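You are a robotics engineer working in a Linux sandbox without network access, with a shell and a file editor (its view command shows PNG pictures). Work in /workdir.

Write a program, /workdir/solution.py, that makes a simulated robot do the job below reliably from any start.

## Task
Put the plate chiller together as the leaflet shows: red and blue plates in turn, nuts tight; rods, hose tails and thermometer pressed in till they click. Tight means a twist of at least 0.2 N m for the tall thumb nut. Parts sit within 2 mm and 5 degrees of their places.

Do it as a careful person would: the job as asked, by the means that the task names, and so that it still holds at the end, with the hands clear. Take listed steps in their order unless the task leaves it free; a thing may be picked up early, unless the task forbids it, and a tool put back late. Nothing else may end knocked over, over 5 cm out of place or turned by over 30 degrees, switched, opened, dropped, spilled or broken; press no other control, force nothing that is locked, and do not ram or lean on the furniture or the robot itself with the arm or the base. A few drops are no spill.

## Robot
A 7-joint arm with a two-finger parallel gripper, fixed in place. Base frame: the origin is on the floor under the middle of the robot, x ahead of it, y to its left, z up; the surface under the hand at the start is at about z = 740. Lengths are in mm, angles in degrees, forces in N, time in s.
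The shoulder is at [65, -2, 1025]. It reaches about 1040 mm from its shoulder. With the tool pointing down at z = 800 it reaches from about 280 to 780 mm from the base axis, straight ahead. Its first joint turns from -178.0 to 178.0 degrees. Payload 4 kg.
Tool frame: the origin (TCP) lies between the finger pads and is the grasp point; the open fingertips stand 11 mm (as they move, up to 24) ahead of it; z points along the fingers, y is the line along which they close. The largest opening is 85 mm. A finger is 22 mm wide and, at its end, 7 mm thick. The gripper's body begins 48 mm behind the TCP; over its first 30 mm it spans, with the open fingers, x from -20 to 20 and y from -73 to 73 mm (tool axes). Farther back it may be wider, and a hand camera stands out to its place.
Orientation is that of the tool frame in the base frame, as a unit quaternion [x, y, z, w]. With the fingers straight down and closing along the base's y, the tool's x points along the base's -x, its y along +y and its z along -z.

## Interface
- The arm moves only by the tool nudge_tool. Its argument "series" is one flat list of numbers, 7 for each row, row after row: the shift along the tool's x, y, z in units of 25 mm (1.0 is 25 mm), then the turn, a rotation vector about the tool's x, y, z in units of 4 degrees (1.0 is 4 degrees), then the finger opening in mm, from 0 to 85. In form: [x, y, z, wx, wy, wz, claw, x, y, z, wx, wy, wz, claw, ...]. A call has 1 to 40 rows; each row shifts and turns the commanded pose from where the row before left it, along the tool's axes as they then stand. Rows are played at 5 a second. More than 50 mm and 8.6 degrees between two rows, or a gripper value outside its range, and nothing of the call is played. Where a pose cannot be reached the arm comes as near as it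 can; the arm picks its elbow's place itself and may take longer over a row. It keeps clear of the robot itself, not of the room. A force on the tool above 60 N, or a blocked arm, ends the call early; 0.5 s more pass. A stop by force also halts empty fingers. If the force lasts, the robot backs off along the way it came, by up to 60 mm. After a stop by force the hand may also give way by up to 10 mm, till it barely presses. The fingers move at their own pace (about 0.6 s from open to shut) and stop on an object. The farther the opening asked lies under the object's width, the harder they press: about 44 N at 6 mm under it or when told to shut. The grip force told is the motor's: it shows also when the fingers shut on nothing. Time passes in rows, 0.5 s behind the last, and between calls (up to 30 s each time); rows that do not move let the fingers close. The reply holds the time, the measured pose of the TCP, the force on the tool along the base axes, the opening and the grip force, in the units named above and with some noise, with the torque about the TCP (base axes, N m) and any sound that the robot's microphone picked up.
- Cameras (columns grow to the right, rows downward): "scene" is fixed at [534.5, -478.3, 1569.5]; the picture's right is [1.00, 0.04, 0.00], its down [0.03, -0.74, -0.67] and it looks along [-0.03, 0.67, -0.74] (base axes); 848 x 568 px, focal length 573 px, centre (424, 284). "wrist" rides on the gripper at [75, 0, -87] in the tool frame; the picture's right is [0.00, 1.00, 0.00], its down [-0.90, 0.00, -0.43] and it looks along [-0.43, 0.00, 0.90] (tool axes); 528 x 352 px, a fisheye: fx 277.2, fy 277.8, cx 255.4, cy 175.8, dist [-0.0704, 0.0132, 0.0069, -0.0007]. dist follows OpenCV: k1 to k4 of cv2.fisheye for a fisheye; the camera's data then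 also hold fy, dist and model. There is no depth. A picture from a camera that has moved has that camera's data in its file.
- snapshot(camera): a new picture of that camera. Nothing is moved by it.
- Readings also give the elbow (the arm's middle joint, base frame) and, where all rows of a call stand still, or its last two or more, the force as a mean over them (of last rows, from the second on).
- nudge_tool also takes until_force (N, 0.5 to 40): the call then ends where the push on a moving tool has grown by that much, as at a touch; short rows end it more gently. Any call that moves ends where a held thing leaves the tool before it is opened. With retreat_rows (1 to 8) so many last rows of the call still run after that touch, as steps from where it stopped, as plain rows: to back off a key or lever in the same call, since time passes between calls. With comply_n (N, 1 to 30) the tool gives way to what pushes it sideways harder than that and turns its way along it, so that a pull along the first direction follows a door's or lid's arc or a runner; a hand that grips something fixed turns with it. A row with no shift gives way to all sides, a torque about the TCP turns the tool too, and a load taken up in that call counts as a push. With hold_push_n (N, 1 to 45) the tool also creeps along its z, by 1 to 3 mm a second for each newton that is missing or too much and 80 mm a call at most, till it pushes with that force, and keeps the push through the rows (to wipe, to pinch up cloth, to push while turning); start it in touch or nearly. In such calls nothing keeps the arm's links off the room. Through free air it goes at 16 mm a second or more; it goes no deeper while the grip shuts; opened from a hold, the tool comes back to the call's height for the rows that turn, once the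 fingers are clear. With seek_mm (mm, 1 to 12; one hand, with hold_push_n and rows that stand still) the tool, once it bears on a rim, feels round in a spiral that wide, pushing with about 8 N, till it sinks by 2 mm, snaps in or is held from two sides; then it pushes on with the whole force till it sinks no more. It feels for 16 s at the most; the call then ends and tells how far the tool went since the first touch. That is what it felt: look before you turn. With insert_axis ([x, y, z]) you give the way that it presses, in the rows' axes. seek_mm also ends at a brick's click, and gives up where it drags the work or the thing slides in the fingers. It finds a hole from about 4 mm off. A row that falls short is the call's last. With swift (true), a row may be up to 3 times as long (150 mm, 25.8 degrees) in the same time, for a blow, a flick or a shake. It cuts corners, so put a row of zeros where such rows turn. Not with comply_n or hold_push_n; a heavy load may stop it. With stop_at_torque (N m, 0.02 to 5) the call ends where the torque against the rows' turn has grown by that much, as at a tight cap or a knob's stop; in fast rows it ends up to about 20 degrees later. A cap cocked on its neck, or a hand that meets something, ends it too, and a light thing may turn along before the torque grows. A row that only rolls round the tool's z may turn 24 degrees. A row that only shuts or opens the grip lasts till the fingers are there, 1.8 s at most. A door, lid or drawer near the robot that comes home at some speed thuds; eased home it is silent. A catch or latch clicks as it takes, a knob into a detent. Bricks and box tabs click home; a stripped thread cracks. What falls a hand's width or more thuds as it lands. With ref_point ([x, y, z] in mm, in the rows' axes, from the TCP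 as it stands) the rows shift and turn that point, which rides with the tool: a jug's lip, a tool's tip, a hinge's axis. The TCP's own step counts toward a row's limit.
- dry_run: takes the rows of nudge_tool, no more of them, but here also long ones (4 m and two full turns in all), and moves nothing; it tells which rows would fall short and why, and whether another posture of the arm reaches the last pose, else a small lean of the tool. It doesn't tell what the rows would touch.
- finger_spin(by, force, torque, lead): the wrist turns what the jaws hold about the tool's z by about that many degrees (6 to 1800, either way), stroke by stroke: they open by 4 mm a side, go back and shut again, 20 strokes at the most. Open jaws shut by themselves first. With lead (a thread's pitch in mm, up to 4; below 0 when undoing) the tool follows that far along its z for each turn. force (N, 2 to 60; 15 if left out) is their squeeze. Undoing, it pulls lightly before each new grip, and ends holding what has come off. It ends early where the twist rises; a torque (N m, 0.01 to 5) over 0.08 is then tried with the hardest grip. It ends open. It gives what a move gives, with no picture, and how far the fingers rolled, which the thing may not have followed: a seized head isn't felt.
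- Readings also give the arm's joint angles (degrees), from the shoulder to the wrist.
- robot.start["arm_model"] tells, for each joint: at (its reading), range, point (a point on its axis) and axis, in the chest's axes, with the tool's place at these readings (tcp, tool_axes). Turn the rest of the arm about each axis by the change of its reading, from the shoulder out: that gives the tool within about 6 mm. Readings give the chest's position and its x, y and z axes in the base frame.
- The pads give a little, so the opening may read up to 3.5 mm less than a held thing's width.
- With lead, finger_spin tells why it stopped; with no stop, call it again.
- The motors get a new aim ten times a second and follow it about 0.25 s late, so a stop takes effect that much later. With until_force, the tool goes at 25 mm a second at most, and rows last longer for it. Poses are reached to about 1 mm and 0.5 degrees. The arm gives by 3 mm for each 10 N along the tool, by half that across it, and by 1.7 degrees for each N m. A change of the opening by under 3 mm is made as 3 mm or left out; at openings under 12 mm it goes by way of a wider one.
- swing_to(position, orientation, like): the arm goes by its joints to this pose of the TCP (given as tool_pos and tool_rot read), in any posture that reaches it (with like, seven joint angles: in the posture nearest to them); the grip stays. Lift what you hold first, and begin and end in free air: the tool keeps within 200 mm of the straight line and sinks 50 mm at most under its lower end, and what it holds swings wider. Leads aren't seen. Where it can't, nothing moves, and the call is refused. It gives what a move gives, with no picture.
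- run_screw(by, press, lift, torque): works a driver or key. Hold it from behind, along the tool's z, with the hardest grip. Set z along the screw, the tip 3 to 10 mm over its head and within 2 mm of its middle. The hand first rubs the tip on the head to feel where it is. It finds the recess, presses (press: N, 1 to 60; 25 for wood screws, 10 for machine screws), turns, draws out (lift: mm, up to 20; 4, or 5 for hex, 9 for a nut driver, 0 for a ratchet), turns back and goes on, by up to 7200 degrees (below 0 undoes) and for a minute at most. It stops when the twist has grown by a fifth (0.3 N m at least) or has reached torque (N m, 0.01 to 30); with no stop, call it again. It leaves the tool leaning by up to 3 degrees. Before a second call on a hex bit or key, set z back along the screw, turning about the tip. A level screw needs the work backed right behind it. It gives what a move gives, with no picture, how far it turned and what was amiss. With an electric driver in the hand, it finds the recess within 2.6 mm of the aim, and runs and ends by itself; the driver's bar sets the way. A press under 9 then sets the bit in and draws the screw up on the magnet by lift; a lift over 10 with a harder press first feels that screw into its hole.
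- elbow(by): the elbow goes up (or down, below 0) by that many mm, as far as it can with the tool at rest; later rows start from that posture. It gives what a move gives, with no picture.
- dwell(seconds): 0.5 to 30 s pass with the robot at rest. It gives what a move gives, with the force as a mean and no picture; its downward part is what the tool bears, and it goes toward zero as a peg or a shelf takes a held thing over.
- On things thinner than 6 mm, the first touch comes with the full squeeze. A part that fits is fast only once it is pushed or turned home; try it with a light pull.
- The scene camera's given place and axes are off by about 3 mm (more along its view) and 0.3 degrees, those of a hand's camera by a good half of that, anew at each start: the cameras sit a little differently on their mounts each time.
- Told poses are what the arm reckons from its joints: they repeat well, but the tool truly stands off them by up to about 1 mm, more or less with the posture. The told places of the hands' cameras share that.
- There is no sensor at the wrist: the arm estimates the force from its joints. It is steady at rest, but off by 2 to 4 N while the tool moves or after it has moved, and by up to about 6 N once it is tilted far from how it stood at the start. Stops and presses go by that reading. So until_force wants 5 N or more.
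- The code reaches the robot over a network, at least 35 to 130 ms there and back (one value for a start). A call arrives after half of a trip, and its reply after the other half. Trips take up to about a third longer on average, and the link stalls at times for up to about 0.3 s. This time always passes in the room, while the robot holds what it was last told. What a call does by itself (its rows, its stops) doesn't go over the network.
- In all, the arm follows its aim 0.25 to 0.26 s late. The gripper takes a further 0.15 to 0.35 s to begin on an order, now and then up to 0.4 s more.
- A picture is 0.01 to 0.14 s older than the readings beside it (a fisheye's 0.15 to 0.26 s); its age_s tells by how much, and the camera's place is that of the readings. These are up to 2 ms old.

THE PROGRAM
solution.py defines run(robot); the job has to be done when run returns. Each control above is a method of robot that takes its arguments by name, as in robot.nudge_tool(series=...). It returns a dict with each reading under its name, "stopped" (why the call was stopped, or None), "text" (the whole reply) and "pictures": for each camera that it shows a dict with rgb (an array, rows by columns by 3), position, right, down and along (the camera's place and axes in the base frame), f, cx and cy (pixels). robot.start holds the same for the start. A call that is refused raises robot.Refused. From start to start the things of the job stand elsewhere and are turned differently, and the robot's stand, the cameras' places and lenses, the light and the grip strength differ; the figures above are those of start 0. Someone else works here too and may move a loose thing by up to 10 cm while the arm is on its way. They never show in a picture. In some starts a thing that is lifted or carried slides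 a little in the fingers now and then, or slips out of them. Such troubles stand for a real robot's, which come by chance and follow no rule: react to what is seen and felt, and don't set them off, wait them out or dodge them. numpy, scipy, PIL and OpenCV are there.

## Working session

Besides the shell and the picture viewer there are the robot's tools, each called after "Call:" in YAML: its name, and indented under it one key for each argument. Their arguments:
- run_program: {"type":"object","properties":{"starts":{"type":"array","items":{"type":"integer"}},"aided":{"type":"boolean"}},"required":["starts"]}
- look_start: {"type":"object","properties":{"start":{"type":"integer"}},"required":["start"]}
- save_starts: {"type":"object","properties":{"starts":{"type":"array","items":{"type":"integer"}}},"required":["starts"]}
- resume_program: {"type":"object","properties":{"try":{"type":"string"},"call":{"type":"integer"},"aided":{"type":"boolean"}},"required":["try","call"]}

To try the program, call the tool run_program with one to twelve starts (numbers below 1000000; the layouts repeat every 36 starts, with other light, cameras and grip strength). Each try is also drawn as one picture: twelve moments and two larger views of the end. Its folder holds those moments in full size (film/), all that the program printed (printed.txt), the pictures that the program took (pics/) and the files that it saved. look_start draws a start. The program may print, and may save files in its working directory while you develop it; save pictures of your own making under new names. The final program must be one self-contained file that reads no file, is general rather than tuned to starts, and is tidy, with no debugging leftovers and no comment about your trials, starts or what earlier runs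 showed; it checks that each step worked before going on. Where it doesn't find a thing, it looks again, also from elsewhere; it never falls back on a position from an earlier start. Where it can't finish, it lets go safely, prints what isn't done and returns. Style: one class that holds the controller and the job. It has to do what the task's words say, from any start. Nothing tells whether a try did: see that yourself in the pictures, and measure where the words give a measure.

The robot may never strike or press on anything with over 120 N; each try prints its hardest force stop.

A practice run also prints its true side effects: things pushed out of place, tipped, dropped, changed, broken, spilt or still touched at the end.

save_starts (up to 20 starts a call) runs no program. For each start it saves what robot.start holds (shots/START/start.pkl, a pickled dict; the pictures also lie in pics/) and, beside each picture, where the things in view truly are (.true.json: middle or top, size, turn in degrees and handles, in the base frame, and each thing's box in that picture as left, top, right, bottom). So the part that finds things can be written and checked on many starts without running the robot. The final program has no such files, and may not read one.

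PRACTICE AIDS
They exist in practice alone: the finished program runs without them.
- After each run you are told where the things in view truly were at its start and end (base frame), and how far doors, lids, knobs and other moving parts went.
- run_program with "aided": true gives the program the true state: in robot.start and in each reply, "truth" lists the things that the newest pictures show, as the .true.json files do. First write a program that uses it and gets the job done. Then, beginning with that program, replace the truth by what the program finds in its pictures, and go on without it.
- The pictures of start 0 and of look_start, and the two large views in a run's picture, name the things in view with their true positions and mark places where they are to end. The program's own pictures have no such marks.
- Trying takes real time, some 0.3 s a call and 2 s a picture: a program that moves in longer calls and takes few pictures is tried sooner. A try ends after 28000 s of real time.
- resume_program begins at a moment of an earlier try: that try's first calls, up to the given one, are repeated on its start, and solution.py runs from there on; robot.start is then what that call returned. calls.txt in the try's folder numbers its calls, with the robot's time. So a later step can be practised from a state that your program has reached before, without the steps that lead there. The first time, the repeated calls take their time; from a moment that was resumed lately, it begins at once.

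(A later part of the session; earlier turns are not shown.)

```bash
cd /workdir; ls dev dev/src runs | head -120; wc -l dev/src/*; cat dev/src/10_head.py dev/src/20_init.py
```

```text
dev:
__pycache__
_t.py
ba.py
base.py
build.sh
cam.py
cases.py
chiller.py
core.py
ctl.py
devwrap.py
ed.py
found.pk
layouts.pk
mk.sh
off.py
plans.py
src
src_015
src_016
src_017
src_018
src_019
src_020
src_022
stock.py
t1.py
t_survey.py
vw.py

dev/src:
10_head.py
20_init.py
30_see.py
40_look.py
50_grip.py
60_job.py

runs:
003_start0
004_start0
005_start0
006_start0
007_start0
008_start0
009_start0
010_start0
011_start10
011_start11
011_start20
011_start35
012_start0
012_start1
012_start13
012_start15
012_start2
012_start21
012_start23
012_start29
012_start31
012_start4
012_start5
012_start9
013_start0
013_start1
013_start2
013_start21
013_start31
013_start9
014_start0
014_start13
014_start2
014_start21
015_start12
015_start14
015_start16
015_start17
015_start18
015_start19
015_start22
015_start24
015_start3
015_start6
015_start7
015_start8
016_start10
016_start18
016_start25
016_start26
016_start27
016_start28
016_start3
016_start30
016_start32
016_start33
016_start34
016_start6
017_start36
017_start37
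017_start39
017_start40
017_start41
017_start42
017_start43
017_start45
017_start46
017_start49
017_start54
017_start57
018_start47
018_start51
018_start56
018_start59
018_start65
018_start66
018_start67
018_start71
018_start78
018_start85
   393 dev/src/10_head.py
   245 dev/src/20_init.py
   309 dev/src/30_see.py
   319 dev/src/40_look.py
   419 dev/src/50_grip.py
   301 dev/src/60_job.py
  1986 total
"""Puts the plate chiller together: rods, gasket plates, pressure plate, nuts, hose tails, thermometer."""
from copy import copy
from functools import lru_cache
from itertools import islice, product
from types import SimpleNamespace

import cv2
import numpy as np
from scipy.ndimage import gaussian_filter, map_coordinates
from scipy.spatial.distance import cdist
from scipy.spatial.transform import Rotation

TABLE = 740.0
UP = np.array([0.0, 0.0, 1.0])
UPPER_ARM, FOREARM, WRIST_TO_TCP = 420.8, 314.4, 309.5
SHORTEST_SPAN, LONGEST_SPAN = 250.0, 726.0
CARRY_HEIGHT = 838.0
CAMERA_AT = np.array([75.0, 0.0, -88.0])
MAST = (-55, 165)

# The kit, in each part's own frame: mm, z up from its lower end. "cover" is the pressure plate,
# "back" a gasket plate that lies upside down, "foot" the sheet on which the leaflet stands.
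PLATES, PLATE_WIDTH = ('plate', 'back'), 56
ROD_HOLES = [(-84, 0), (84, 0)]
STUDS = [(-44, -42), (44, 42), (-44, 42), (44, -42)]
SOCKETS = {'red': [(-64, -14.5), (64, 14.5)], 'blue': [(-64, 14.5), (64, -14.5)]}
WIDE_HOLES = [(x, -29.5) for x in (-66, -22, 22, 66)]
BLOCK_HOLES = {'rod': [(-66, 28.5, 14), (66, 28.5, 14)], 'thermometer': [(x, y, 8) for x, y in [(0, 28.5)] + WIDE_HOLES]}
RACK_PITCH, RACK_TOP = 86.0, TABLE + 14
KIT = [('cover', None, 1), ('base', None, 1), ('block', None, 1), ('plate', 'red', 4), ('plate', 'blue', 4), ('rod', None, 2),
       ('tail', 'red', 2), ('tail', 'blue', 2), ('thermometer', None, 1), ('nut', None, 4)]
PLATE_PITCH, THREAD_PITCH = 4.2, 1.25
# How deep the parts that click go into their holes.
ENTRY = {'rod': 11.5, 'tail': 12, 'thermometer': 17.5}
# Degrees of one stroke on a nut and till a nut meets the pressure plate; the twist that counts as tight.
STROKE, FREE_RUN, TIGHT = 216, 1400, 0.3
GASKET = [(-44, 26.2), (72, 26.2), (75.5, 23), (75.5, 7), (72, 3.8), (59, 2.5), (56.5, -1), (49, -23), (44, -26.2)]

# Boxes: x, y, half length, half width, bottom, top.
BOXES = {
    'base': [(0, 0, 100, 56, 0, 15)],
    'block': [(0, 0, 82, 48, 0, 26.3)],
    'plate': [(0, 0, 91, 28, 0, 2.3), (0, 0, 76.5, 27.5, 2.3, 4.2)],
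    'back': [(0, 0, 91, 28, 0, 4.2)],
    'cover': [(0, 0, 97, 28, 0, 10), (-44, 0, 13, 55, 0, 10), (44, 0, 13, 55, 0, 10)],
    'rack': [(x, 0, 6, 165, 0, 14) for x in (-50, 50)] + [(0, y, 44, 6, 0, 10) for y in (-86, 86)],
    'leaflet': [(0, 1.5, 213, 1.5, 0, 302)],
    'foot': [(0, 98, 213, 100, 0, 1)],
}
# Round pieces: x, y, bottom, top, radius.
ROUNDS = {
    'base': [(x, y, 15, 83, 4) for x, y in STUDS],
    'cover': [(x, y, 10, 25, 10.5) for x, y in SOCKETS['red'] + SOCKETS['blue']] + [(0, 0, 10, 28, 7)],
    'rod': [(0, 0, 0, 11.5, 3), (0, 0, 11.5, 66, 4), (0, 0, 66, 71, 3.1), (0, 0, 71, 75, 2)],
    'nut': [(0, 0, 0, 17, 7), (0, 0, 17, 27, 12.7)],
    'tail': [(0, 0, 0, 12.5, 5.4), (0, 0, 12.5, 27.8, 8.9), (0, 0, 27.8, 50.8, 6.1)],
    'thermometer': [(0, 0, 0, 19.7, 2.25), (0, 0, 19.7, 29.8, 22.1)],
}
# Holes and painted circles: x, y, z, radius, the shade that is stronger inside.
CIRCLES = {
    'base': [(x, y, 15, 3.2, 'dark') for x, y in ROD_HOLES],
    'block': [(x, y, 26.3, 6.5, 'dark') for x, y in WIDE_HOLES],
    'back': [(x, y, 4.2, 6.5, 'any') for x, y in SOCKETS['red'] + SOCKETS['blue']],
    'cover': ([(x, y, 24, 6.6, 'dark') for x, y in SOCKETS['red'] + SOCKETS['blue']] + [(0, 0, 28, 7, 'any')]
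              + [(x, y, 10, 4.9, 'any') for x, y in STUDS + ROD_HOLES]),
    'nut': [(0, 0, 27, 4.2, 'dark'), (0, 0, 0, 4.2, 'dark')],
    'tail': [(0, 0, 50.8, 4, 'dark'), (0, 0, 0, 3.5, 'dark')],
    'thermometer': [(0, 0, 29.8, 19.9, 'light')],
}
# How a part can lie: the tilt of its z, and the place along z that shows best from above.
RESTS = {
    'base': [(0, 15)], 'block': [(0, 25)], 'cover': [(0, 8)], 'plate': [(0, 3)], 'back': [(0, 4)], 'rod': [(90, 37)],
    'nut': [(0, 27), (72, 18), (90, 18), (180, 17)], 'tail': [(90, 25), (0, 25), (180, 25)],
    'thermometer': [(42.6, 28), (180, 20)],
}
# Least score of the shape seen from above, and least share of its lines, for a part to count as seen.
LEAST_SCORE = {'base': 0.4, 'block': 0.4, 'cover': 0.45, 'plate': 0.2, 'back': 0.4, 'rod': 0.2, 'nut': 0.3, 'tail': 0.5,
               'thermometer': 0.3}
LEAST_MATCH = {'base': 0.35, 'block': 0.35, 'cover': 0.35, 'plate': 0.33, 'back': 0.35, 'rod': 0.31, 'nut': 0.33,
               'tail': 0.33, 'thermometer': 0.33}
# Gripped along its z: the width there, the deepest and the shallowest place for the fingertips, the most slant.
END_GRIPS = {'rod': (8, 39, 51, 0), 'plate': (56, -11.5, 2.5, 0), 'cover': (14, 11.5, 17.5, 16), 'nut': (25.5, 3, 21, 16),
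             'tail': (13, 29, 37, 0), 'thermometer': (44, 10, 22, 16)}
# Gripped from aside: the width and the place along z, the best first.
SIDE_GRIPS = {'rod': [(8, 34), (8, 50), (8, 16)], 'nut': [(25.5, 22), (14, 5)], 'tail': [(18, 21), (13, 42), (12.4, 0)],
              'thermometer': [(44, 23.5)]}
# Tilts at which a part may be set down to be gripped anew, the most helpful first.
SET_DOWN_TILTS = {'rod': (90,), 'nut': (0, 85), 'tail': (0, 90), 'thermometer': (42.6, 70)}
# How far a held part may be from where it is thought: along and about x, y and z.
HOLD_DOUBT = {'rod': (1, 1, 2, 2, 2, 0), 'plate': (1, 1, 3, 1.5, 1.5, 0.5), 'cover': (1, 1, 3, 1, 1, 1.5),
              'nut': (0.3, 0.3, 2, 0, 0, 0), 'tail': (0.3, 0.3, 2, 0, 0, 0), 'thermometer': (2, 2, 3, 1, 1, 0)}
NAMES = {'rod': 'guide rod', 'plate': 'gasket plate', 'back': 'gasket plate', 'cover': 'pressure plate',
         'nut': 'thumb nut', 'tail': 'hose tail'}
SHADES = {'base': 'grey', 'block': 'wood', 'cover': 'grey', 'back': 'grey', 'rod': 'wood', 'nut': 'grey', 'thermometer': 'grey'}
# The shade that gives a lost part away, where it is not the part's colour; the things that show the same shade, and those
# on which a finer test tells the two apart.
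TINTS = {'rod': 'wood', 'back': 'grey', 'cover': 'red', 'nut': 'grey', 'thermometer': 'grey'}
ALIKE = {'red': ('leaflet', 'cover'), 'blue': ('leaflet', 'cover'), 'wood': ('leaflet', 'rod'),
         'grey': ('leaflet', 'foot', 'cover', 'base', 'plate', 'rod', 'nut', 'thermometer')}
SIMILAR = {'red': ('cover',), 'blue': ('cover',), 'grey': ('cover',), 'wood': ('block', 'rack')}
BLIND, PLAIN, SIMILAR_GROUND = 0, 1, 2


def turn(vector):
    """Rotation matrix of a rotation vector in degrees."""
    return cv2.Rodrigues(np.radians(np.asarray(vector, float)))[0]


def turn_vector(matrix):
    """Rotation vector, in degrees, of a rotation matrix."""
    return np.degrees(Rotation.from_matrix(matrix).as_rotvec())


def turn_between(a, b):
    """The shortest rotation vector from one direction to another."""
    return unit(np.cross(a, b)) * angle_between(a, b)


def lean_of(axes):
    """Rotation vector by which a tool with these axes leans away from pointing straight down."""
    return turn_between(-UP, axes[:, 2])


def yawed(angle):
    return turn([0, 0, angle])


def heading(vector):
    return np.degrees(np.arctan2(vector[1], vector[0]))


def wrap(angle, period=360.0):
    return (angle + period / 2) % period - period / 2


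def unit(vector):
    return vector / (np.linalg.norm(vector, axis=-1, keepdims=True) + 1e-9)


def angle_between(a, b):
    return np.degrees(np.arccos(np.clip(unit(a) @ unit(b), -1, 1)))


def level_distance(a, b):
    return np.hypot(a[0] - b[0], a[1] - b[1])


def facing(yaw, tilt=0.0):
    """Tool axes: fingers down, camera side towards yaw, fingers leaning that way by tilt."""
    return yawed(yaw) @ np.diag([1.0, -1.0, -1.0]) @ turn([0, tilt, 0])


def fingertip(opening):
    """How far the fingertips stand ahead of the TCP."""
    return np.sqrt(57.15 ** 2 - (opening / 2 - 5.5) ** 2) - 32.85


def thing(kind, pos, axes, colour=None):
    return SimpleNamespace(kind=kind, pos=np.array(pos, float), axes=axes, colour=colour, fixed=False, seen=True,
                           stays=False, match=0.0, score=0.0, misses=0, searches=0, screwed=0.0, set_downs=[])


def point_of(part, *local):
    return part.pos + part.axes @ np.array(local, float)


def slant_in(tool, part):
    """The angle, about the line along which the fingers close, from the fingers to the part's z."""
    x, _, z = part.axes[:, 2] @ tool
    return np.degrees(np.arctan2(x, z))


def name_of(kind, colour=None):
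    return ' '.join(filter(None, [colour, NAMES.get(kind, kind)]))


def box_points(low, high, spacing):
    """Points on the faces of a box."""
    grid = np.array(list(product(*(np.linspace(a, b, 2 + int(abs(b - a) / spacing)) for a, b in zip(low, high)))))
    return grid[((grid == grid.min(0)) | (grid == grid.max(0))).any(1)]


def plane(window, height, cell):
    x, y = np.meshgrid(np.arange(window[0], window[2], cell), np.arange(window[1], window[3], cell))
    return np.stack([x, y, np.full_like(x, height)], -1)


def around(place, half):
    return np.r_[place[:2] - half, place[:2] + half]


def circle_points(x, y, z, radius, count):
    angle = np.linspace(0, 2 * np.pi, count, endpoint=False)
    return np.stack([x + radius * np.cos(angle), y + radius * np.sin(angle), np.full(count, float(z))], 1)


@lru_cache(None)
def pieces(kind):
    """Surface points of each convex piece of a part."""
    boxes = [box_points((x - a, y - b, low), (x + a, y + b, high), 12) for x, y, a, b, low, high in BOXES.get(kind, [])]
    return boxes + [np.concatenate([circle_points(x, y, z, r, 16) for z in np.linspace(low, high, 4)])
                    for x, y, low, high, r in ROUNDS.get(kind, [])]


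def surface(part):
    return np.concatenate(pieces(part.kind)) @ part.axes.T + part.pos


def middle(kind):
    points = np.concatenate(pieces(kind))
    return (points.min(0) + points.max(0)) / 2


def centre(part):
    return point_of(part, *middle(part.kind))


def spaced(finds, order):
    """The finds in that order, without those at the place of an earlier one."""
    result = []
    for find in sorted(finds, key=order):
        if all(level_distance(centre(find), centre(other)) > (50 if find.kind in BOXES else 18) for other in result):
            result.append(find)
    return result


def is_certain(find):
    return find.score > 0.33 or find.score > 0.18 and find.match > 0.45


def resting(kind, place, axes, support, colour=None, anchor=None):
    """A part with its middle (or the anchor on its z) over the place and its lowest point on the support's height."""
    part = thing(kind, np.r_[place[:2], 0] - axes @ (middle(kind) if anchor is None else anchor * UP), axes, colour)
    part.pos[2] += support - surface(part)[:, 2].min()
    return part


def at_rest(part):
    """The pose that a part takes when it is let go just over the table."""
    tilt = angle_between(part.axes[:, 2], UP)
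    change = min((rest - tilt for rest, _ in RESTS[part.kind]), key=abs)
    return resting(part.kind, centre(part), turn(change * unit(np.cross(UP, part.axes[:, 2]))) @ part.axes, TABLE, part.colour)


def gap(points, part):
    """Distance of each point from the part, below zero inside it."""
    x, y, z = np.moveaxis((points - part.pos) @ part.axes, -1, 0)
    result = np.full(x.shape, np.inf)
    for cx, cy, a, b, low, high in BOXES.get(part.kind, []):
        result = np.minimum(result, np.maximum.reduce([abs(x - cx) - a, abs(y - cy) - b, low - z, z - high]))
    for cx, cy, low, high, r in ROUNDS.get(part.kind, []):
        result = np.minimum(result, np.maximum.reduce([np.hypot(x - cx, y - cy) - r, low - z, z - high]))
    return result


@lru_cache(None)
def hand_pieces(opening):
    """Surface points of fingers, links, body, camera and wrist in the tool frame."""
    side, tip = opening / 2, fingertip(opening)
    links = [(11, 3.6, (side + 3.6, tip - 3.6), (side + 3.6, tip - 34)),
             (13.5, 6.5, (side + 9, tip - 40), (side + 25.5, tip - 51)),
             (19.5, 6, (side + 7.5, tip - 44.5), (13.2, -77.5)),
             (12, 6, (side + 25.5, tip - 51), (60, -65 - 0.28 * opening))]
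    result = []
    for (width, radius, start, end), sign in product(links, (-1, 1)):
        span = np.subtract(end, start)
        bar = box_points((-width, -radius, -radius), (width, np.linalg.norm(span) + radius, radius), 7)
        result.append((bar @ turn([heading(span), 0, 0]).T + [0, *start]) * [1, sign, 1])
    body = [((-30, -38, -80), (30, 38, -63)), ((-38, -40, -150), (38, 40, -80)), ((-56, -20, -122), (-38, 20, -80)),
            ((-45, -45, -320), (70, 45, -150))]
    camera = box_points((-30, -17, -32), (15, 17, 0), 15) @ turn([0, -25.5, 0]).T + CAMERA_AT
    return result + [box_points(low, high, 18) for low, high in body] + [camera]


def hand_points(pos, axes, opening):
    return np.concatenate(hand_pieces(round(opening))) @ axes.T + pos


def camera_pose(view, mount):
    """The camera's place and axes: as told, put right by how it really sits on its mount."""
    return view.eye + view.lens @ mount[:3], view.lens @ turn(mount[3:])


def project(view, mount, points):
    """Pixel (column, row) of each point in a picture of the wrist's fisheye."""
    eye, axes = camera_pose(view, mount)
    x, y, z = np.moveaxis((points - eye) @ axes, -1, 0)
    radius = np.hypot(x, y) + 1e-9
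    angle = np.arctan2(radius, z)
    bent = angle * np.polyval([*view.dist[::-1], 1], np.minimum(angle, 1.2) ** 2) / radius
    return np.stack([view.cx + view.fx * bent * x, view.cy + view.fy * bent * y], -1)


def sample(image, pixels, outside=0.0):
    return map_coordinates(image, [pixels[..., 1], pixels[..., 0]], order=1, cval=outside)


def shades(rgb, table):
    """How much each pixel looks like each material, judged against the table's colour."""
< truncated lines 428-493 >
... = middle(kind)[2]
    if kind == 'plate':
        inside = np.concatenate([line[0] for line in outline(part, UP)])[::2]
    elif kind == 'cover':
        inside = np.concatenate([circle_points(x, y, z, 9, 16) for x, y in SOCKETS['red'] for z in (18, 24)])
    else:
        inside = cloud[gap(cloud, part) < 0]
    away = cdist(cloud, inside).min(1) if kind in BOXES else gap(cloud, part) + 3
    beside = cloud[(away > 6) & (away < 11)]
    return [points - middle(kind) for points in (inside[:90], beside[:90], body[::1 + len(body) // 90])]


def stencil(part, cell):
    """Weights, seen from above, that score a shade inside the part's footprint against the rim around it."""
    half = int((np.abs(surface(part)[:, :2]).max() + 14) / cell)

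    def drawn(points):
        return np.int32(np.round(16 * ((points @ part.axes.T + part.pos)[:, :2] / cell + half)))

    inside = np.zeros((2 * half + 1,) * 2, np.uint8)
    if part.kind == 'plate':
        for points, *_ in outline(part, part.pos + UP):
            cv2.polylines(inside, [drawn(points)], False, 1, max(1, round(4 / cell)), shift=4)
    else:
        for points in pieces(part.kind)[part.kind == 'thermometer':]:
            cv2.fillConvexPoly(inside, cv2.convexHull(drawn(points)), 1, shift=4)
    away = cv2.distanceTransform(1 - inside, cv2.DIST_L2, 3) * cell
    rim = (away > 2.5) & (away < 10)
    return np.float32(inside / inside.sum() - rim / rim.sum())


class ChillerAssembly:
    """The controller and the job. A step that goes amiss raises RuntimeError and is then tried again."""

    def __init__(self, robot):
        self.robot = robot
        points = robot.start['arm_model']['point']
        self.shoulder = np.array(robot.start['chest position']) + [*points[0][:2], points[1][2]]
        self.mount = np.zeros(6)
        self.table_colour = self.table_outline = self.table_axis = self.table_sector = None
        self.parts = []
        self.base = self.block = self.cover = self.seat = None
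        self.held = self.held_at = self.held_axes = self.first_hold = None
        self.clicked = False
        self.failed_grips, self.idle_twists = [], []
        self.read(robot.start)
        self.aim, self.aim_axes, self.claw = self.pos, self.axes, 85.0

    # ---- Moving

    def read(self, reply):
        self.reply = reply
        self.pos = np.array(reply['tool_pos'], float)
        self.axes = Rotation.from_quat(reply['tool_rot']).as_matrix()
        self.joints = np.array(reply['joint angles'], float)
        self.opening = reply['opening']
        self.stopped = reply.get('stopped')
        self.clicked |= any(line.startswith('heard') and ('snap' in line or 'click' in line)
                            for line in reply.get('text', '').splitlines())
        if self.held is not None:
            self.held.pos, self.held.axes = self.pos + self.axes @ self.held_at, self.axes @ self.held_axes

    def hold(self, part):
        """Notes how the part sits in the hand."""
        self.held, self.held_at, self.held_axes = part, (part.pos - self.pos) @ self.axes, self.axes.T @ part.axes

    def send(self, rows, **options):
        """Plays the rows; tells whether they ran to their end."""
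        before = self.opening
        for first in range(0, len(rows), 40):
            self.read(self.robot.nudge_tool(series=[float(v) for row in rows[first:first + 40] for v in row], **options))
            if self.held is not None and ('left the tool' in (self.stopped or '') or self.opening < before - 4):
                lost, self.held = self.held, None
                lost.seen = False
                self.aim, self.aim_axes = self.pos, self.axes
                raise RuntimeError(f'the {name_of(lost.kind, lost.colour)} slipped out of the fingers')
            if self.stopped:
                return False
        return True

    def glide(self, poses, step=40.0, **options):
        """Goes through the poses in straight lines; tells whether it got to the last one unstopped."""
        rows, pos, axes = [], self.aim, self.aim_axes
        for next_pos, next_axes in poses:
            shift, twist = next_pos - pos, turn_vector(axes.T @ next_axes)
            count = int(max(1, np.ceil(np.linalg.norm(shift) / step), np.ceil(np.linalg.norm(twist) / 8)))
            rows += [[*(shift @ axes @ turn(twist * i / count)) / count / 25, *twist / count / 4, self.claw]
                     for i in range(count)]
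            pos, axes = next_pos, next_axes
        if self.send(rows, **options):
            self.aim, self.aim_axes = pos, axes
            if np.linalg.norm(self.pos - pos) < 4 and np.linalg.norm(turn_vector(self.axes.T @ axes)) < 1.5:
                return True
        elif len(poses) == 1 and 'line' in self.reply['text']:
            way = unit(pos - self.aim)
            self.aim = self.aim + way * ((self.pos - self.aim) @ way)
            return False
        self.aim, self.aim_axes = self.pos, self.axes
        return False

    def move(self, pos, axes=None, step=30.0):
        """Goes straight to a pose in free air; after a push it takes more than one go."""
        pose = np.array(pos, float), self.aim_axes if axes is None else axes
        for _ in range(4):
            if self.glide([pose], step):
                return
            if self.stopped:
                break
        raise RuntimeError('the hand did not get where it was sent')

    def feel(self, pos, force=7.0, step=5.0, axes=None):
        """Goes straight towards a place, but no farther than a touch; tells how far it stayed from it."""
        way = unit(pos - self.aim)
        self.glide([(pos, self.aim_axes if axes is None else axes)], step, until_force=force)
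        return (pos - self.pos) @ way

    def press(self, force, rows=8, **options):
        self.send([[0] * 6 + [self.claw]] * rows, hold_push_n=force, **options)
        self.aim, self.aim_axes = self.pos, self.axes

    def roll(self, angle, **options):
        """Turns the tool about its z, clockwise seen from behind; tells whether it got all the way."""
        count = int(np.ceil(abs(angle) / 24))
        ran = self.send([[0, 0, 0, 0, 0, angle / count / 4, self.claw]] * count, **options)
        self.aim_axes = self.aim_axes @ turn([0, 0, angle])
        if options or np.linalg.norm(turn_vector(self.axes.T @ self.aim_axes)) > 4:
            self.aim, self.aim_axes = self.pos, self.axes
        return ran

    def jaws(self, opening):
        self.held, self.claw = None, float(np.clip(opening, 0, 85))
        self.send([[0] * 6 + [self.claw]] * 2)

    def posture(self, pos, axes):
        """Joint angles that reach the pose with the elbow up and some room to spare, or None."""
        wrist = pos - WRIST_TO_TCP * axes[:, 2] - self.shoulder
        span = np.linalg.norm(wrist)
        if not SHORTEST_SPAN <= span <= LONGEST_SPAN:
            return None
        bend = np.degrees(np.arccos((span ** 2 - UPPER_ARM ** 2 - FOREARM ** 2) / (2 * UPPER_ARM * FOREARM)))
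        lean = angle_between(wrist, UP) - np.degrees(np.arccos((span ** 2 + UPPER_ARM ** 2 - FOREARM ** 2)
                                                               / (2 * UPPER_ARM * span)))
        hand = (yawed(heading(wrist)) @ turn([0, lean + bend, 0])).T @ axes
        joints = np.array([heading(wrist), lean, 0, bend, -heading(hand[:, 2]), angle_between(hand[:, 2], UP),
                           heading(hand[2])])
        if abs(joints[4]) > 90 and joints[5] < 35:
            joints[4:] = wrap(joints[4] + 180), -joints[5], wrap(joints[6] + 180)
        return joints if abs(joints[4]) < 140 and joints[5] < 112 and abs(joints[6]) < 155 else None

    def workable(self, pos, axes):
        """The posture for a pose to work in, or None: off the robot's mast and the table's ends, where walls may stand."""
        spots = pos[:2] + np.array([[0, 0, -WRIST_TO_TCP - 65], CAMERA_AT, [0, 0, 0]]) @ axes[:2].T
        along, table = spots @ self.table_axis, self.table_outline @ self.table_axis
        inside = np.minimum(along - table.min(), table.max() - along) > [45, 35, 20]
        return self.posture(pos, axes) if inside.all() and level_distance(spots[0], MAST) > 150 else None

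    def within_reach(self, pos, axes):
        """The nearest place on the same level that the arm's length allows."""
        wrist = pos - WRIST_TO_TCP * axes[:, 2] - self.shoulder
        out = np.hypot(*wrist[:2])
        nearest, farthest = (np.sqrt(max(span ** 2 - wrist[2] ** 2, 0)) for span in (SHORTEST_SPAN + 1, LONGEST_SPAN - 1))
        return pos + unit(wrist * [1, 1, 0]) * (np.clip(out, nearest, farthest) - out)

    def eased(self, pos, axes):
        """The pose, drawn into reach and set more upright as far as the wrist needs."""
        for share in np.linspace(0, 1, 11):
            tool = turn(-share * lean_of(axes)) @ axes
            if self.posture(self.within_reach(pos, tool), tool) is not None:
                return self.within_reach(pos, tool), tool
        return self.within_reach(pos, axes), axes

    def rise(self, height=CARRY_HEIGHT + 25):
        self.move(*self.eased(np.r_[self.aim[:2], max(self.aim[2], height)], self.aim_axes), step=20)

    def room(self, pos, axes, opening, load=None, ignore=()):
        """The least gap from the hand, and a load given in the tool frame, to the things; below 0 at the table."""
        points = hand_points(pos, axes, opening)
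        if points[:, 2].min() < TABLE + 1.2:
            return -1.0
        if load is not None:
            points = np.r_[points, load @ axes.T + pos]
        least = 100.0
        low = points[points[:, 2] < TABLE + 140]
        for part in self.parts:
            if part is self.held or any(part is other for other in ignore):
                continue
            if part.kind == 'leaflet':
                least = min(least, gap(points, part).min() - 8)
            elif len(low) and level_distance(part.pos, pos) < (450 if part.kind in BOXES else 280):
                least = min(least, gap(low, part).min())
        return least

    def load(self):
        return None if self.held is None else (surface(self.held) - self.pos) @ self.axes

    def route(self, start, end, height, pull):
        """Poses on an arc round the arm's column at that height, drawn in by pull in the middle."""
        def described(pos, axes):
            wrist = pos - WRIST_TO_TCP * axes[:, 2] - self.shoulder
            own = yawed(-heading(wrist)) @ axes
            return np.array([heading(wrist), np.hypot(*wrist[:2]), pos[2], *lean_of(own),
                             heading(turn(-lean_of(own)) @ own[:, 0])])

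        first, last = (described(*self.eased(np.r_[pos[:2], max(pos[2], height)], axes)) for pos, axes in (start, end))
        change = last - first
        count = int(max(2, np.linalg.norm(end[0] - start[0]) / 30, pull / 10, abs(change[0]) / 4, abs(change[6]) / 10,
                        np.linalg.norm(change[3:6]) / 7))
        poses = []
        for share in np.linspace(0, 1, count + 1):
            azimuth, out, z, *lean, twist = first + share * change
            axes = yawed(azimuth) @ turn(lean) @ facing(twist)
            pos = self.shoulder + yawed(azimuth) @ [out - pull * np.sin(np.pi * share), 0, 0] + WRIST_TO_TCP * axes[:, 2]
            poses.append(self.eased(np.r_[pos[:2], z], axes))
        return poses

    def travel(self, pos, axes, claw=None, floor=CARRY_HEIGHT):
        """Up, round the column and down to a pose, with hand and load over the floor's height and clear of things."""
        if self.joints[1] < -30 or abs(self.joints[2]) > 25 or abs(self.joints[4]) > 110:
            raised = self.eased(np.r_[self.aim[:2], max(self.aim[2], TABLE + 160)], self.aim_axes)
            self.glide([raised], 20)
            self.swing(*raised)
        start, load = (self.aim, self.aim_axes), self.load()
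        wide = self.opening if claw is None else max(self.opening, claw)
        body = np.concatenate(hand_pieces(round(wide)) + ([] if load is None else [load]))
        lowest = floor - min((body @ tool.T)[:, 2].min() for tool in (self.aim_axes, axes))
        for rise, pull in sorted(product(range(0, 300, 20), (0, 60, 120)), key=sum):
            poses = self.route(start, (pos, axes), lowest + rise, pull)
            ends = min(self.room(*poses[0], wide, load), self.room(*poses[-1], wide, load))
            if all(self.room(*pose, wide, load) >= min(14, max(ends - 2, 4)) for pose in poses):
                break
        else:
            raise RuntimeError('there is no free way for the hand')
        if np.linalg.norm(poses[0][0] - self.aim) > 1 and claw is not None and claw != self.claw:
            self.move(*poses.pop(0))
        self.claw = self.claw if claw is None else float(np.clip(claw, 0, 85))
        poses += [(pos, axes)] * (1 + (np.linalg.norm(poses[-1][0] - pos) > 1))
        if not self.glide(poses):
            if self.stopped:
                raise RuntimeError('the hand met something on its way')
            above = self.eased(np.r_[pos[:2], max(pos[2], lowest + rise + 60)], axes)
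            self.glide([self.eased(np.r_[self.aim[:2], max(self.aim[2], above[0][2])], self.aim_axes)])
            self.swing(*above)
            self.move(pos, axes)

    def tool_at(self, joints):
        upper = yawed(joints[0]) @ turn([0, joints[1], 0])
        fore = upper @ yawed(-joints[2]) @ turn([0, joints[3], 0])
        axes = fore @ yawed(-joints[4]) @ turn([0, joints[5], 0]) @ yawed(180 - joints[6])
        return self.shoulder + UPPER_ARM * upper[:, 2] + FOREARM * fore[:, 2] + WRIST_TO_TCP * axes[:, 2], axes

    def swing_once(self, pos, axes, joints):
        """Goes to a pose by the joints, into the posture nearest to these; tells whether the robot took the order."""
        try:
            self.read(self.robot.swing_to(position=pos.tolist(), like=joints.tolist(),
                                          orientation=Rotation.from_matrix(axes).as_quat().tolist()))
        except self.robot.Refused:
            return False
        self.aim, self.aim_axes = (self.pos, self.axes) if self.stopped else (pos, axes)
        return True

    def swing(self, pos, axes):
        """Goes to a pose with the elbow up: in one swing, or else in short ones with the upper arm raised on the way."""
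        joints = self.posture(pos, axes)
        if joints is None or self.swing_once(pos, axes, joints):
            return
        shares = np.linspace(0, 1, 5 + int(abs(joints - self.joints).max() / 40))[1:-1]
        for lift in range(10, 90, 10):
            steps = [self.joints + share * (joints - self.joints) - lift * np.eye(7)[1] for share in shares]
            if all(self.room(*self.tool_at(step), 85, self.load()) > 50 and self.tool_at(step)[0][2] > TABLE + 200
                   for step in steps):
                for step in steps:
                    self.swing_once(*self.tool_at(step), step)
                self.swing_once(pos, axes, joints)
                return
```

```bash
cd /workdir; cat dev/src/60_job.py
```

```text
    # ---- Putting together

    def seat_pose(self, holder, place, turned):
        """The tool's pose that has the held part upright at a place on the holder."""
        axes = holder.axes @ yawed(turned) @ self.held_axes.T
        return point_of(holder, *place) - axes @ self.held_at, axes

    def line_up(self, holder, place, entry):
        """Brings the held part to just over where it enters, by sight; gives the tool's pose with the part seated."""
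        part = self.held
        self.seat = thing(part.kind, point_of(holder, *place), holder.axes)
        for _ in range(4):
            ways = []
            for turned in range(0, 360, 180 if part.kind in BOXES else 10):
                pos, axes = self.seat_pose(holder, place, turned)
                joints = self.posture(pos, axes)
                if joints is not None:
                    room = 10 if part.kind == 'plate' else self.room(pos, axes, self.opening + 10)
                    ways.append((abs(joints[6]) / 40 - min(room, 10), turned))
            if not ways:
                raise RuntimeError('the chiller is out of reach')
            turned = min(ways)[1]
            pos, axes = self.seat_pose(holder, place, turned)
            over = max(entry + 24, (CARRY_HEIGHT if part.kind in BOXES else 0) - point_of(holder, *place)[2])
            self.travel(pos + over * UP, axes)
            view = self.look()
            if part.kind != 'rod' or self.held_axes[2, 2] > -0.9:
                self.sight_hold(view)
            if self.sight_chiller(view) and angle_between(part.axes[:, 2], UP) < 6:
                if part.kind == 'rod':
                    self.feel_hold(0.87 * np.array(place))
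                pos, axes = self.seat_pose(holder, place, turned)
                self.move(pos + (entry + 8) * UP, axes, 10)
                miss = (point_of(holder, *place) - part.pos) * [1, 1, 0]
                self.move(self.aim + miss - 4 * UP)
                return self.aim * [1, 1, 0] + pos[2] * UP
        raise RuntimeError(f'the {name_of(part.kind, part.colour)} does not line up with its place')

    def feel_hold(self, place):
        """Measures how far the rod stands out of the fingers by touching the base with it, and the rest by sight."""
        spot, rod = point_of(self.base, *place[:2], 15), self.held
        self.move(self.aim + (spot - rod.pos) * [1, 1, 0], step=10)
        if self.feel(self.aim + spot - rod.pos - 22 * UP, 6.0, 4.0) < 2:
            raise RuntimeError('the guide rod does not touch the base')
        rod.pos[2] = spot[2]
        self.hold(rod)
        self.move(self.pos + 8 * UP, step=10)
        if self.held_axes[2, 2] > -0.9:
            view, trial = self.look(), copy(rod)
            if self.fit(trial, [view], (3, 3, 0, 2, 2, 0), (8, 5, 3, 2, 2)) > LEAST_MATCH['rod']:
                rod.pos, rod.axes = trial.pos, trial.axes
                self.hold(rod)

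    def bear_down(self, force, **options):
        self.press(force, insert_axis=(-UP @ self.aim_axes).tolist(), **options)

    def leave(self, part, holder, place, spare=12):
        """Lets go of a part that is in its place, and lifts the hand clear of it."""
        self.jaws(self.opening + spare)
        turned = heading(part.axes[:, 0] @ holder.axes)
        part.pos, part.axes = point_of(holder, *place), holder.axes @ yawed(180 * round(turned / 180))
        part.fixed = True

    def check_seat(self, part):
        """Makes sure that a picture shows the part level, in its place and at its height on the chiller."""
        view = self.look()
        self.sight_chiller(view)
        trial = thing(part.kind, part.pos, part.axes, part.colour)
        self.fit(trial, [view], (1.5, 1.5, 4, 2, 2, 1) if part.kind in BOXES else (1, 1, 2, 0, 0, 0))
        slack = 1 if part.kind in BOXES else 1.6
        if (trial.match < LEAST_MATCH[part.kind] / slack or abs(trial.pos[2] - part.pos[2]) > 3 * slack
                or level_distance(trial.pos, part.pos) > 2.5 * slack or angle_between(trial.axes[:, 2], UP) > 3):
            part.fixed = part.seen = False
            raise RuntimeError(f'the {name_of(part.kind, part.colour)} does not lie right on the chiller')

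    def stack_plate(self, level):
        part, place = self.held, (0, 0, 15 + PLATE_PITCH * level)
        seated = self.line_up(self.base, place, 79 - place[2])
        tips = part.pos[2] - (self.pos[2] - fingertip(self.opening))
        if self.feel(seated + max(-1, tips + 1.5) * UP, 8.0) > 6:
            raise RuntimeError('the gasket plate does not go down the rods')
        self.leave(part, self.base, place, 10)
        self.rise()

    def lay_cover(self):
        part, place = self.held, (0, 0, 15 + PLATE_PITCH * 8)
        seated = self.line_up(self.base, place, 83 - place[2])
        if self.feel(seated - 2 * UP, 12.0) > 10:
            self.bear_down(14, seek_mm=4)
            if self.feel(np.r_[self.aim[:2], seated[2] - 2], 12.0) > 10:
                raise RuntimeError('the pressure plate does not go over the studs')
        self.leave(part, self.base, place)
        self.rise(CARRY_HEIGHT + 50)

    def push_in(self, holder, place):
        """Pushes the held rod, hose tail or thermometer into its hole, and listens for the click."""
        part, entry = self.held, ENTRY[self.held.kind]
        seated = self.line_up(holder, place, entry)
        self.clicked = False
        if self.feel(seated - 2 * UP, 7.0, 3.0) > entry - 3 and not self.clicked:
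            self.bear_down(10, seek_mm=4)
            if self.pos[2] - seated[2] > entry - 5 and not self.clicked:
                raise RuntimeError(f'the {name_of(part.kind, part.colour)} does not find its hole')
        if not self.clicked and self.held_axes[2, 2] < -0.9:
            self.feel(np.r_[self.aim[:2], seated[2] - 9], 22.0, 2.0)
        self.move(np.r_[self.aim[:2], self.pos[2]])
        self.leave(part, holder, place)
        self.rise(surface(part)[:, 2].max() + entry + 30)

    def press_home(self, part):
        """Presses on top of a part that has not clicked yet with shut fingers; the grip's friction is often too low."""
        if self.clicked:
            return
        top, entry = np.r_[part.pos[:2], surface(part)[:, 2].max() + fingertip(0)], ENTRY[part.kind]
        self.jaws(0)
        self.move(top + (entry + 3) * UP, turn(-lean_of(self.aim_axes)) @ self.aim_axes, 10)
        self.feel(top + 3 * UP, 7.0, 3.0)
        self.feel(top - 20 * UP, 40.0, 1.0)
        if not self.clicked and self.pos[2] > top[2] - 4:
            self.bear_down(45)
        proud = self.pos[2] - top[2]
        self.move(top + (entry + 10) * UP)
        if not self.clicked and abs(proud) > 1.5:
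            part.fixed = part.seen = False
            part.pos = part.pos + max(proud, 0) * UP
            raise RuntimeError(f'the {name_of(part.kind, part.colour)} did not click')

    def set_nut(self, stud):
        part, place = self.held, (*stud, 65.3)
        seated = self.line_up(self.base, place, 83 - place[2])
        if self.feel(seated - 2 * UP, 6.0, 3.0) > 9:
            self.bear_down(9, seek_mm=4)
            if self.feel(np.r_[self.aim[:2], seated[2] - 2], 6.0, 3.0) > 9:
                raise RuntimeError('the thumb nut does not go over its stud')
        self.leave(part, self.base, place, 9)
        self.rise(TABLE + 126)

    def grip_nut(self, place):
        """Winds the wrist back for a stroke and shuts the fingers on the knob."""
        self.roll(self.joints[6] - STROKE / 2)
        self.move(place)
        self.jaws(0)
        if not 21 < self.opening < 28:
            raise RuntimeError('the fingers missed the thumb nut')
        self.move(place - 1.2 * UP)

    def run_down(self, nut):
        """Screws a nut down to just above the pressure plate, and notes what twist is read while it runs free."""
        place = self.fingers_on(nut)
        while nut.screwed < FREE_RUN:
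            self.grip_nut(place)
            self.roll(STROKE)
            self.idle_twists.append(self.reply['moment'][2])
            self.end_stroke(nut)
        self.fingers_off()

    def tighten(self, nut):
        """Gives a nut one stroke; it is tight if the twist rises or the pads ride over the knob's ribs, twice over."""
        self.grip_nut(self.fingers_on(nut))
        signs = 0
        for step in range(9):
            if signs < 2:
                before = self.opening
                self.roll(STROKE / 9)
                signs += (self.reply['moment'][2] - np.median(self.idle_twists) > TIGHT
                          or step > 0 and self.opening > before + 0.2)
        self.end_stroke(nut)
        self.fingers_off()
        return signs == 2

    def end_stroke(self, nut):
        self.jaws(34)
        nut.screwed += STROKE
        nut.pos = np.r_[nut.pos[:2], max(nut.pos[2] - THREAD_PITCH * STROKE / 360, self.cover.pos[2] + 9)]

    def fingers_off(self):
        self.rise(TABLE + 126)
        self.roll(self.joints[6] - 20)

    def fingers_on(self, nut):
        """Brings the open fingers round the nut's knob, just above the sockets; gives the tool's place."""
        for _ in range(3):
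            over = np.r_[nut.pos[:2], TABLE + 126]
            self.travel(over, facing(heading(over - self.shoulder) + np.clip(self.joints[6], -120, 120)), 36)
            if self.sight_chiller(self.look()):
                place = np.r_[nut.pos[:2], TABLE + 77.7 + fingertip(25)]
                self.move(np.r_[place[:2], self.aim[2] - 4])
                if self.feel(place) < 3:
                    return place
                self.rise()
        raise RuntimeError('the fingers do not get round the thumb nut')

    def attempt(self, step, tries=3):
        """Does a step, and again from a raised hand if it goes amiss."""
        for left in reversed(range(tries)):
            try:
                return step()
            except (RuntimeError, ValueError, self.robot.Refused) as problem:
                if not left:
                    raise
                print(f'Trying again: {problem}.')
                self.back_off()

    def fell_into_place(self, part):
        """Whether a part that needs no pressing lies just where it was being brought."""
        if self.seat is None or part.kind not in ('plate', 'cover', 'nut'):
            return False
        x, y, z = (part.pos - self.seat.pos) @ self.seat.axes
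        askew = abs(wrap(heading(part.axes[:, 0] @ self.seat.axes), 180)) if part.kind in BOXES else 0
        return np.hypot(x, y) < 1.8 and abs(z) < 2.5 and max(askew, angle_between(part.axes[:, 2], UP)) < 2.5

    def install(self, kind, colour, put_in_place):
        """Fetches a part, puts it in its place and makes sure of it, again if it is lost or does not go in; gives it."""
        def step():
            nonlocal part
            if self.held is None and not (part and part.fixed):
                for part in filter(self.fell_into_place, self.loose(kind, colour)):
                    part.pos, part.axes, part.fixed = self.seat.pos, self.seat.axes, True
                    return part
                self.fetch(kind, colour)
            if self.held is not None:
                part = self.held
                put_in_place()
            (self.press_home if kind in ENTRY else self.check_seat)(part)
            return part

        self.seat = part = None
        return self.attempt(step, 12)

    def back_off(self):
        """Opens fingers that hold nothing, and lifts the hand."""
        if self.held is None and self.reply['gripper_force'] > 5:
            self.jaws(self.opening + 12)
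        height = np.clip(self.aim[2] + 15, CARRY_HEIGHT + 40, max(self.aim[2], CARRY_HEIGHT + 120))
        self.glide([self.eased(np.r_[self.aim[:2], height], self.aim_axes)], 15)

    def fit_rods(self):
        for hole in ROD_HOLES:
            self.install('rod', None, lambda: self.push_in(self.base, (*hole, 3.5)))

    def fit_plates(self):
        for level in range(8):
            self.install('plate', ('red', 'blue')[level % 2], lambda: self.stack_plate(level))

    def fit_cover(self):
        self.install('cover', None, self.lay_cover)

    def fit_nuts(self):
        """All nuts are run down first and then tightened crosswise by turns, so that the pressure plate stays level."""
        nuts = []
        for stud in STUDS:
            nuts.append(self.install('nut', None, lambda: self.set_nut(stud)))
            self.attempt(lambda: self.run_down(nuts[-1]))
        for _ in range(3):
            slack = nuts
            for _ in range(10):
                slack = [nut for nut in slack if not self.attempt(lambda: self.tighten(nut))]
            if slack:
                raise RuntimeError('a thumb nut does not get tight')

    def fit_tails(self):
        def push_tail():
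            seated = [part.pos for part in self.parts if part.kind == 'tail' and part.fixed]
            free = [socket for socket in SOCKETS[self.held.colour]
                    if all(level_distance(point_of(self.cover, *socket, 0), pos) > 10 for pos in seated)]
            self.push_in(self.cover, (*free[-1], 13))

        self.attempt(self.sight_cover)
        for _ in range(4):
            self.install('tail', None, push_tail)

    def fit_thermometer(self):
        self.install('thermometer', None, lambda: self.push_in(self.cover, (0, 0, 10.5)))

    def let_go(self):
        """Sets down whatever is still in the hand, and lifts the hand clear."""
        self.back_off()
        if self.held is not None:
            self.put_aside()
        self.rise(TABLE + 220)

    def run(self):
        steps = [('finding the kit', lambda: self.attempt(self.survey)), ('guide rods', self.fit_rods),
                 ('gasket plates', self.fit_plates), ('pressure plate', self.fit_cover), ('thumb nuts', self.fit_nuts),
                 ('hose tails', self.fit_tails), ('thermometer', self.fit_thermometer)]
        try:
            while steps:
                steps[0][1]()
                steps.pop(0)
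            print('The plate chiller is put together.')
        except Exception as problem:
            print(f'Stopped: {problem}. Not done:', ', '.join(name for name, _ in steps))
        try:
            self.attempt(self.let_go)
        except Exception as problem:
            print(f'The hand could not be cleared: {problem}.')


def run(robot):
    ChillerAssembly(robot).run()
```

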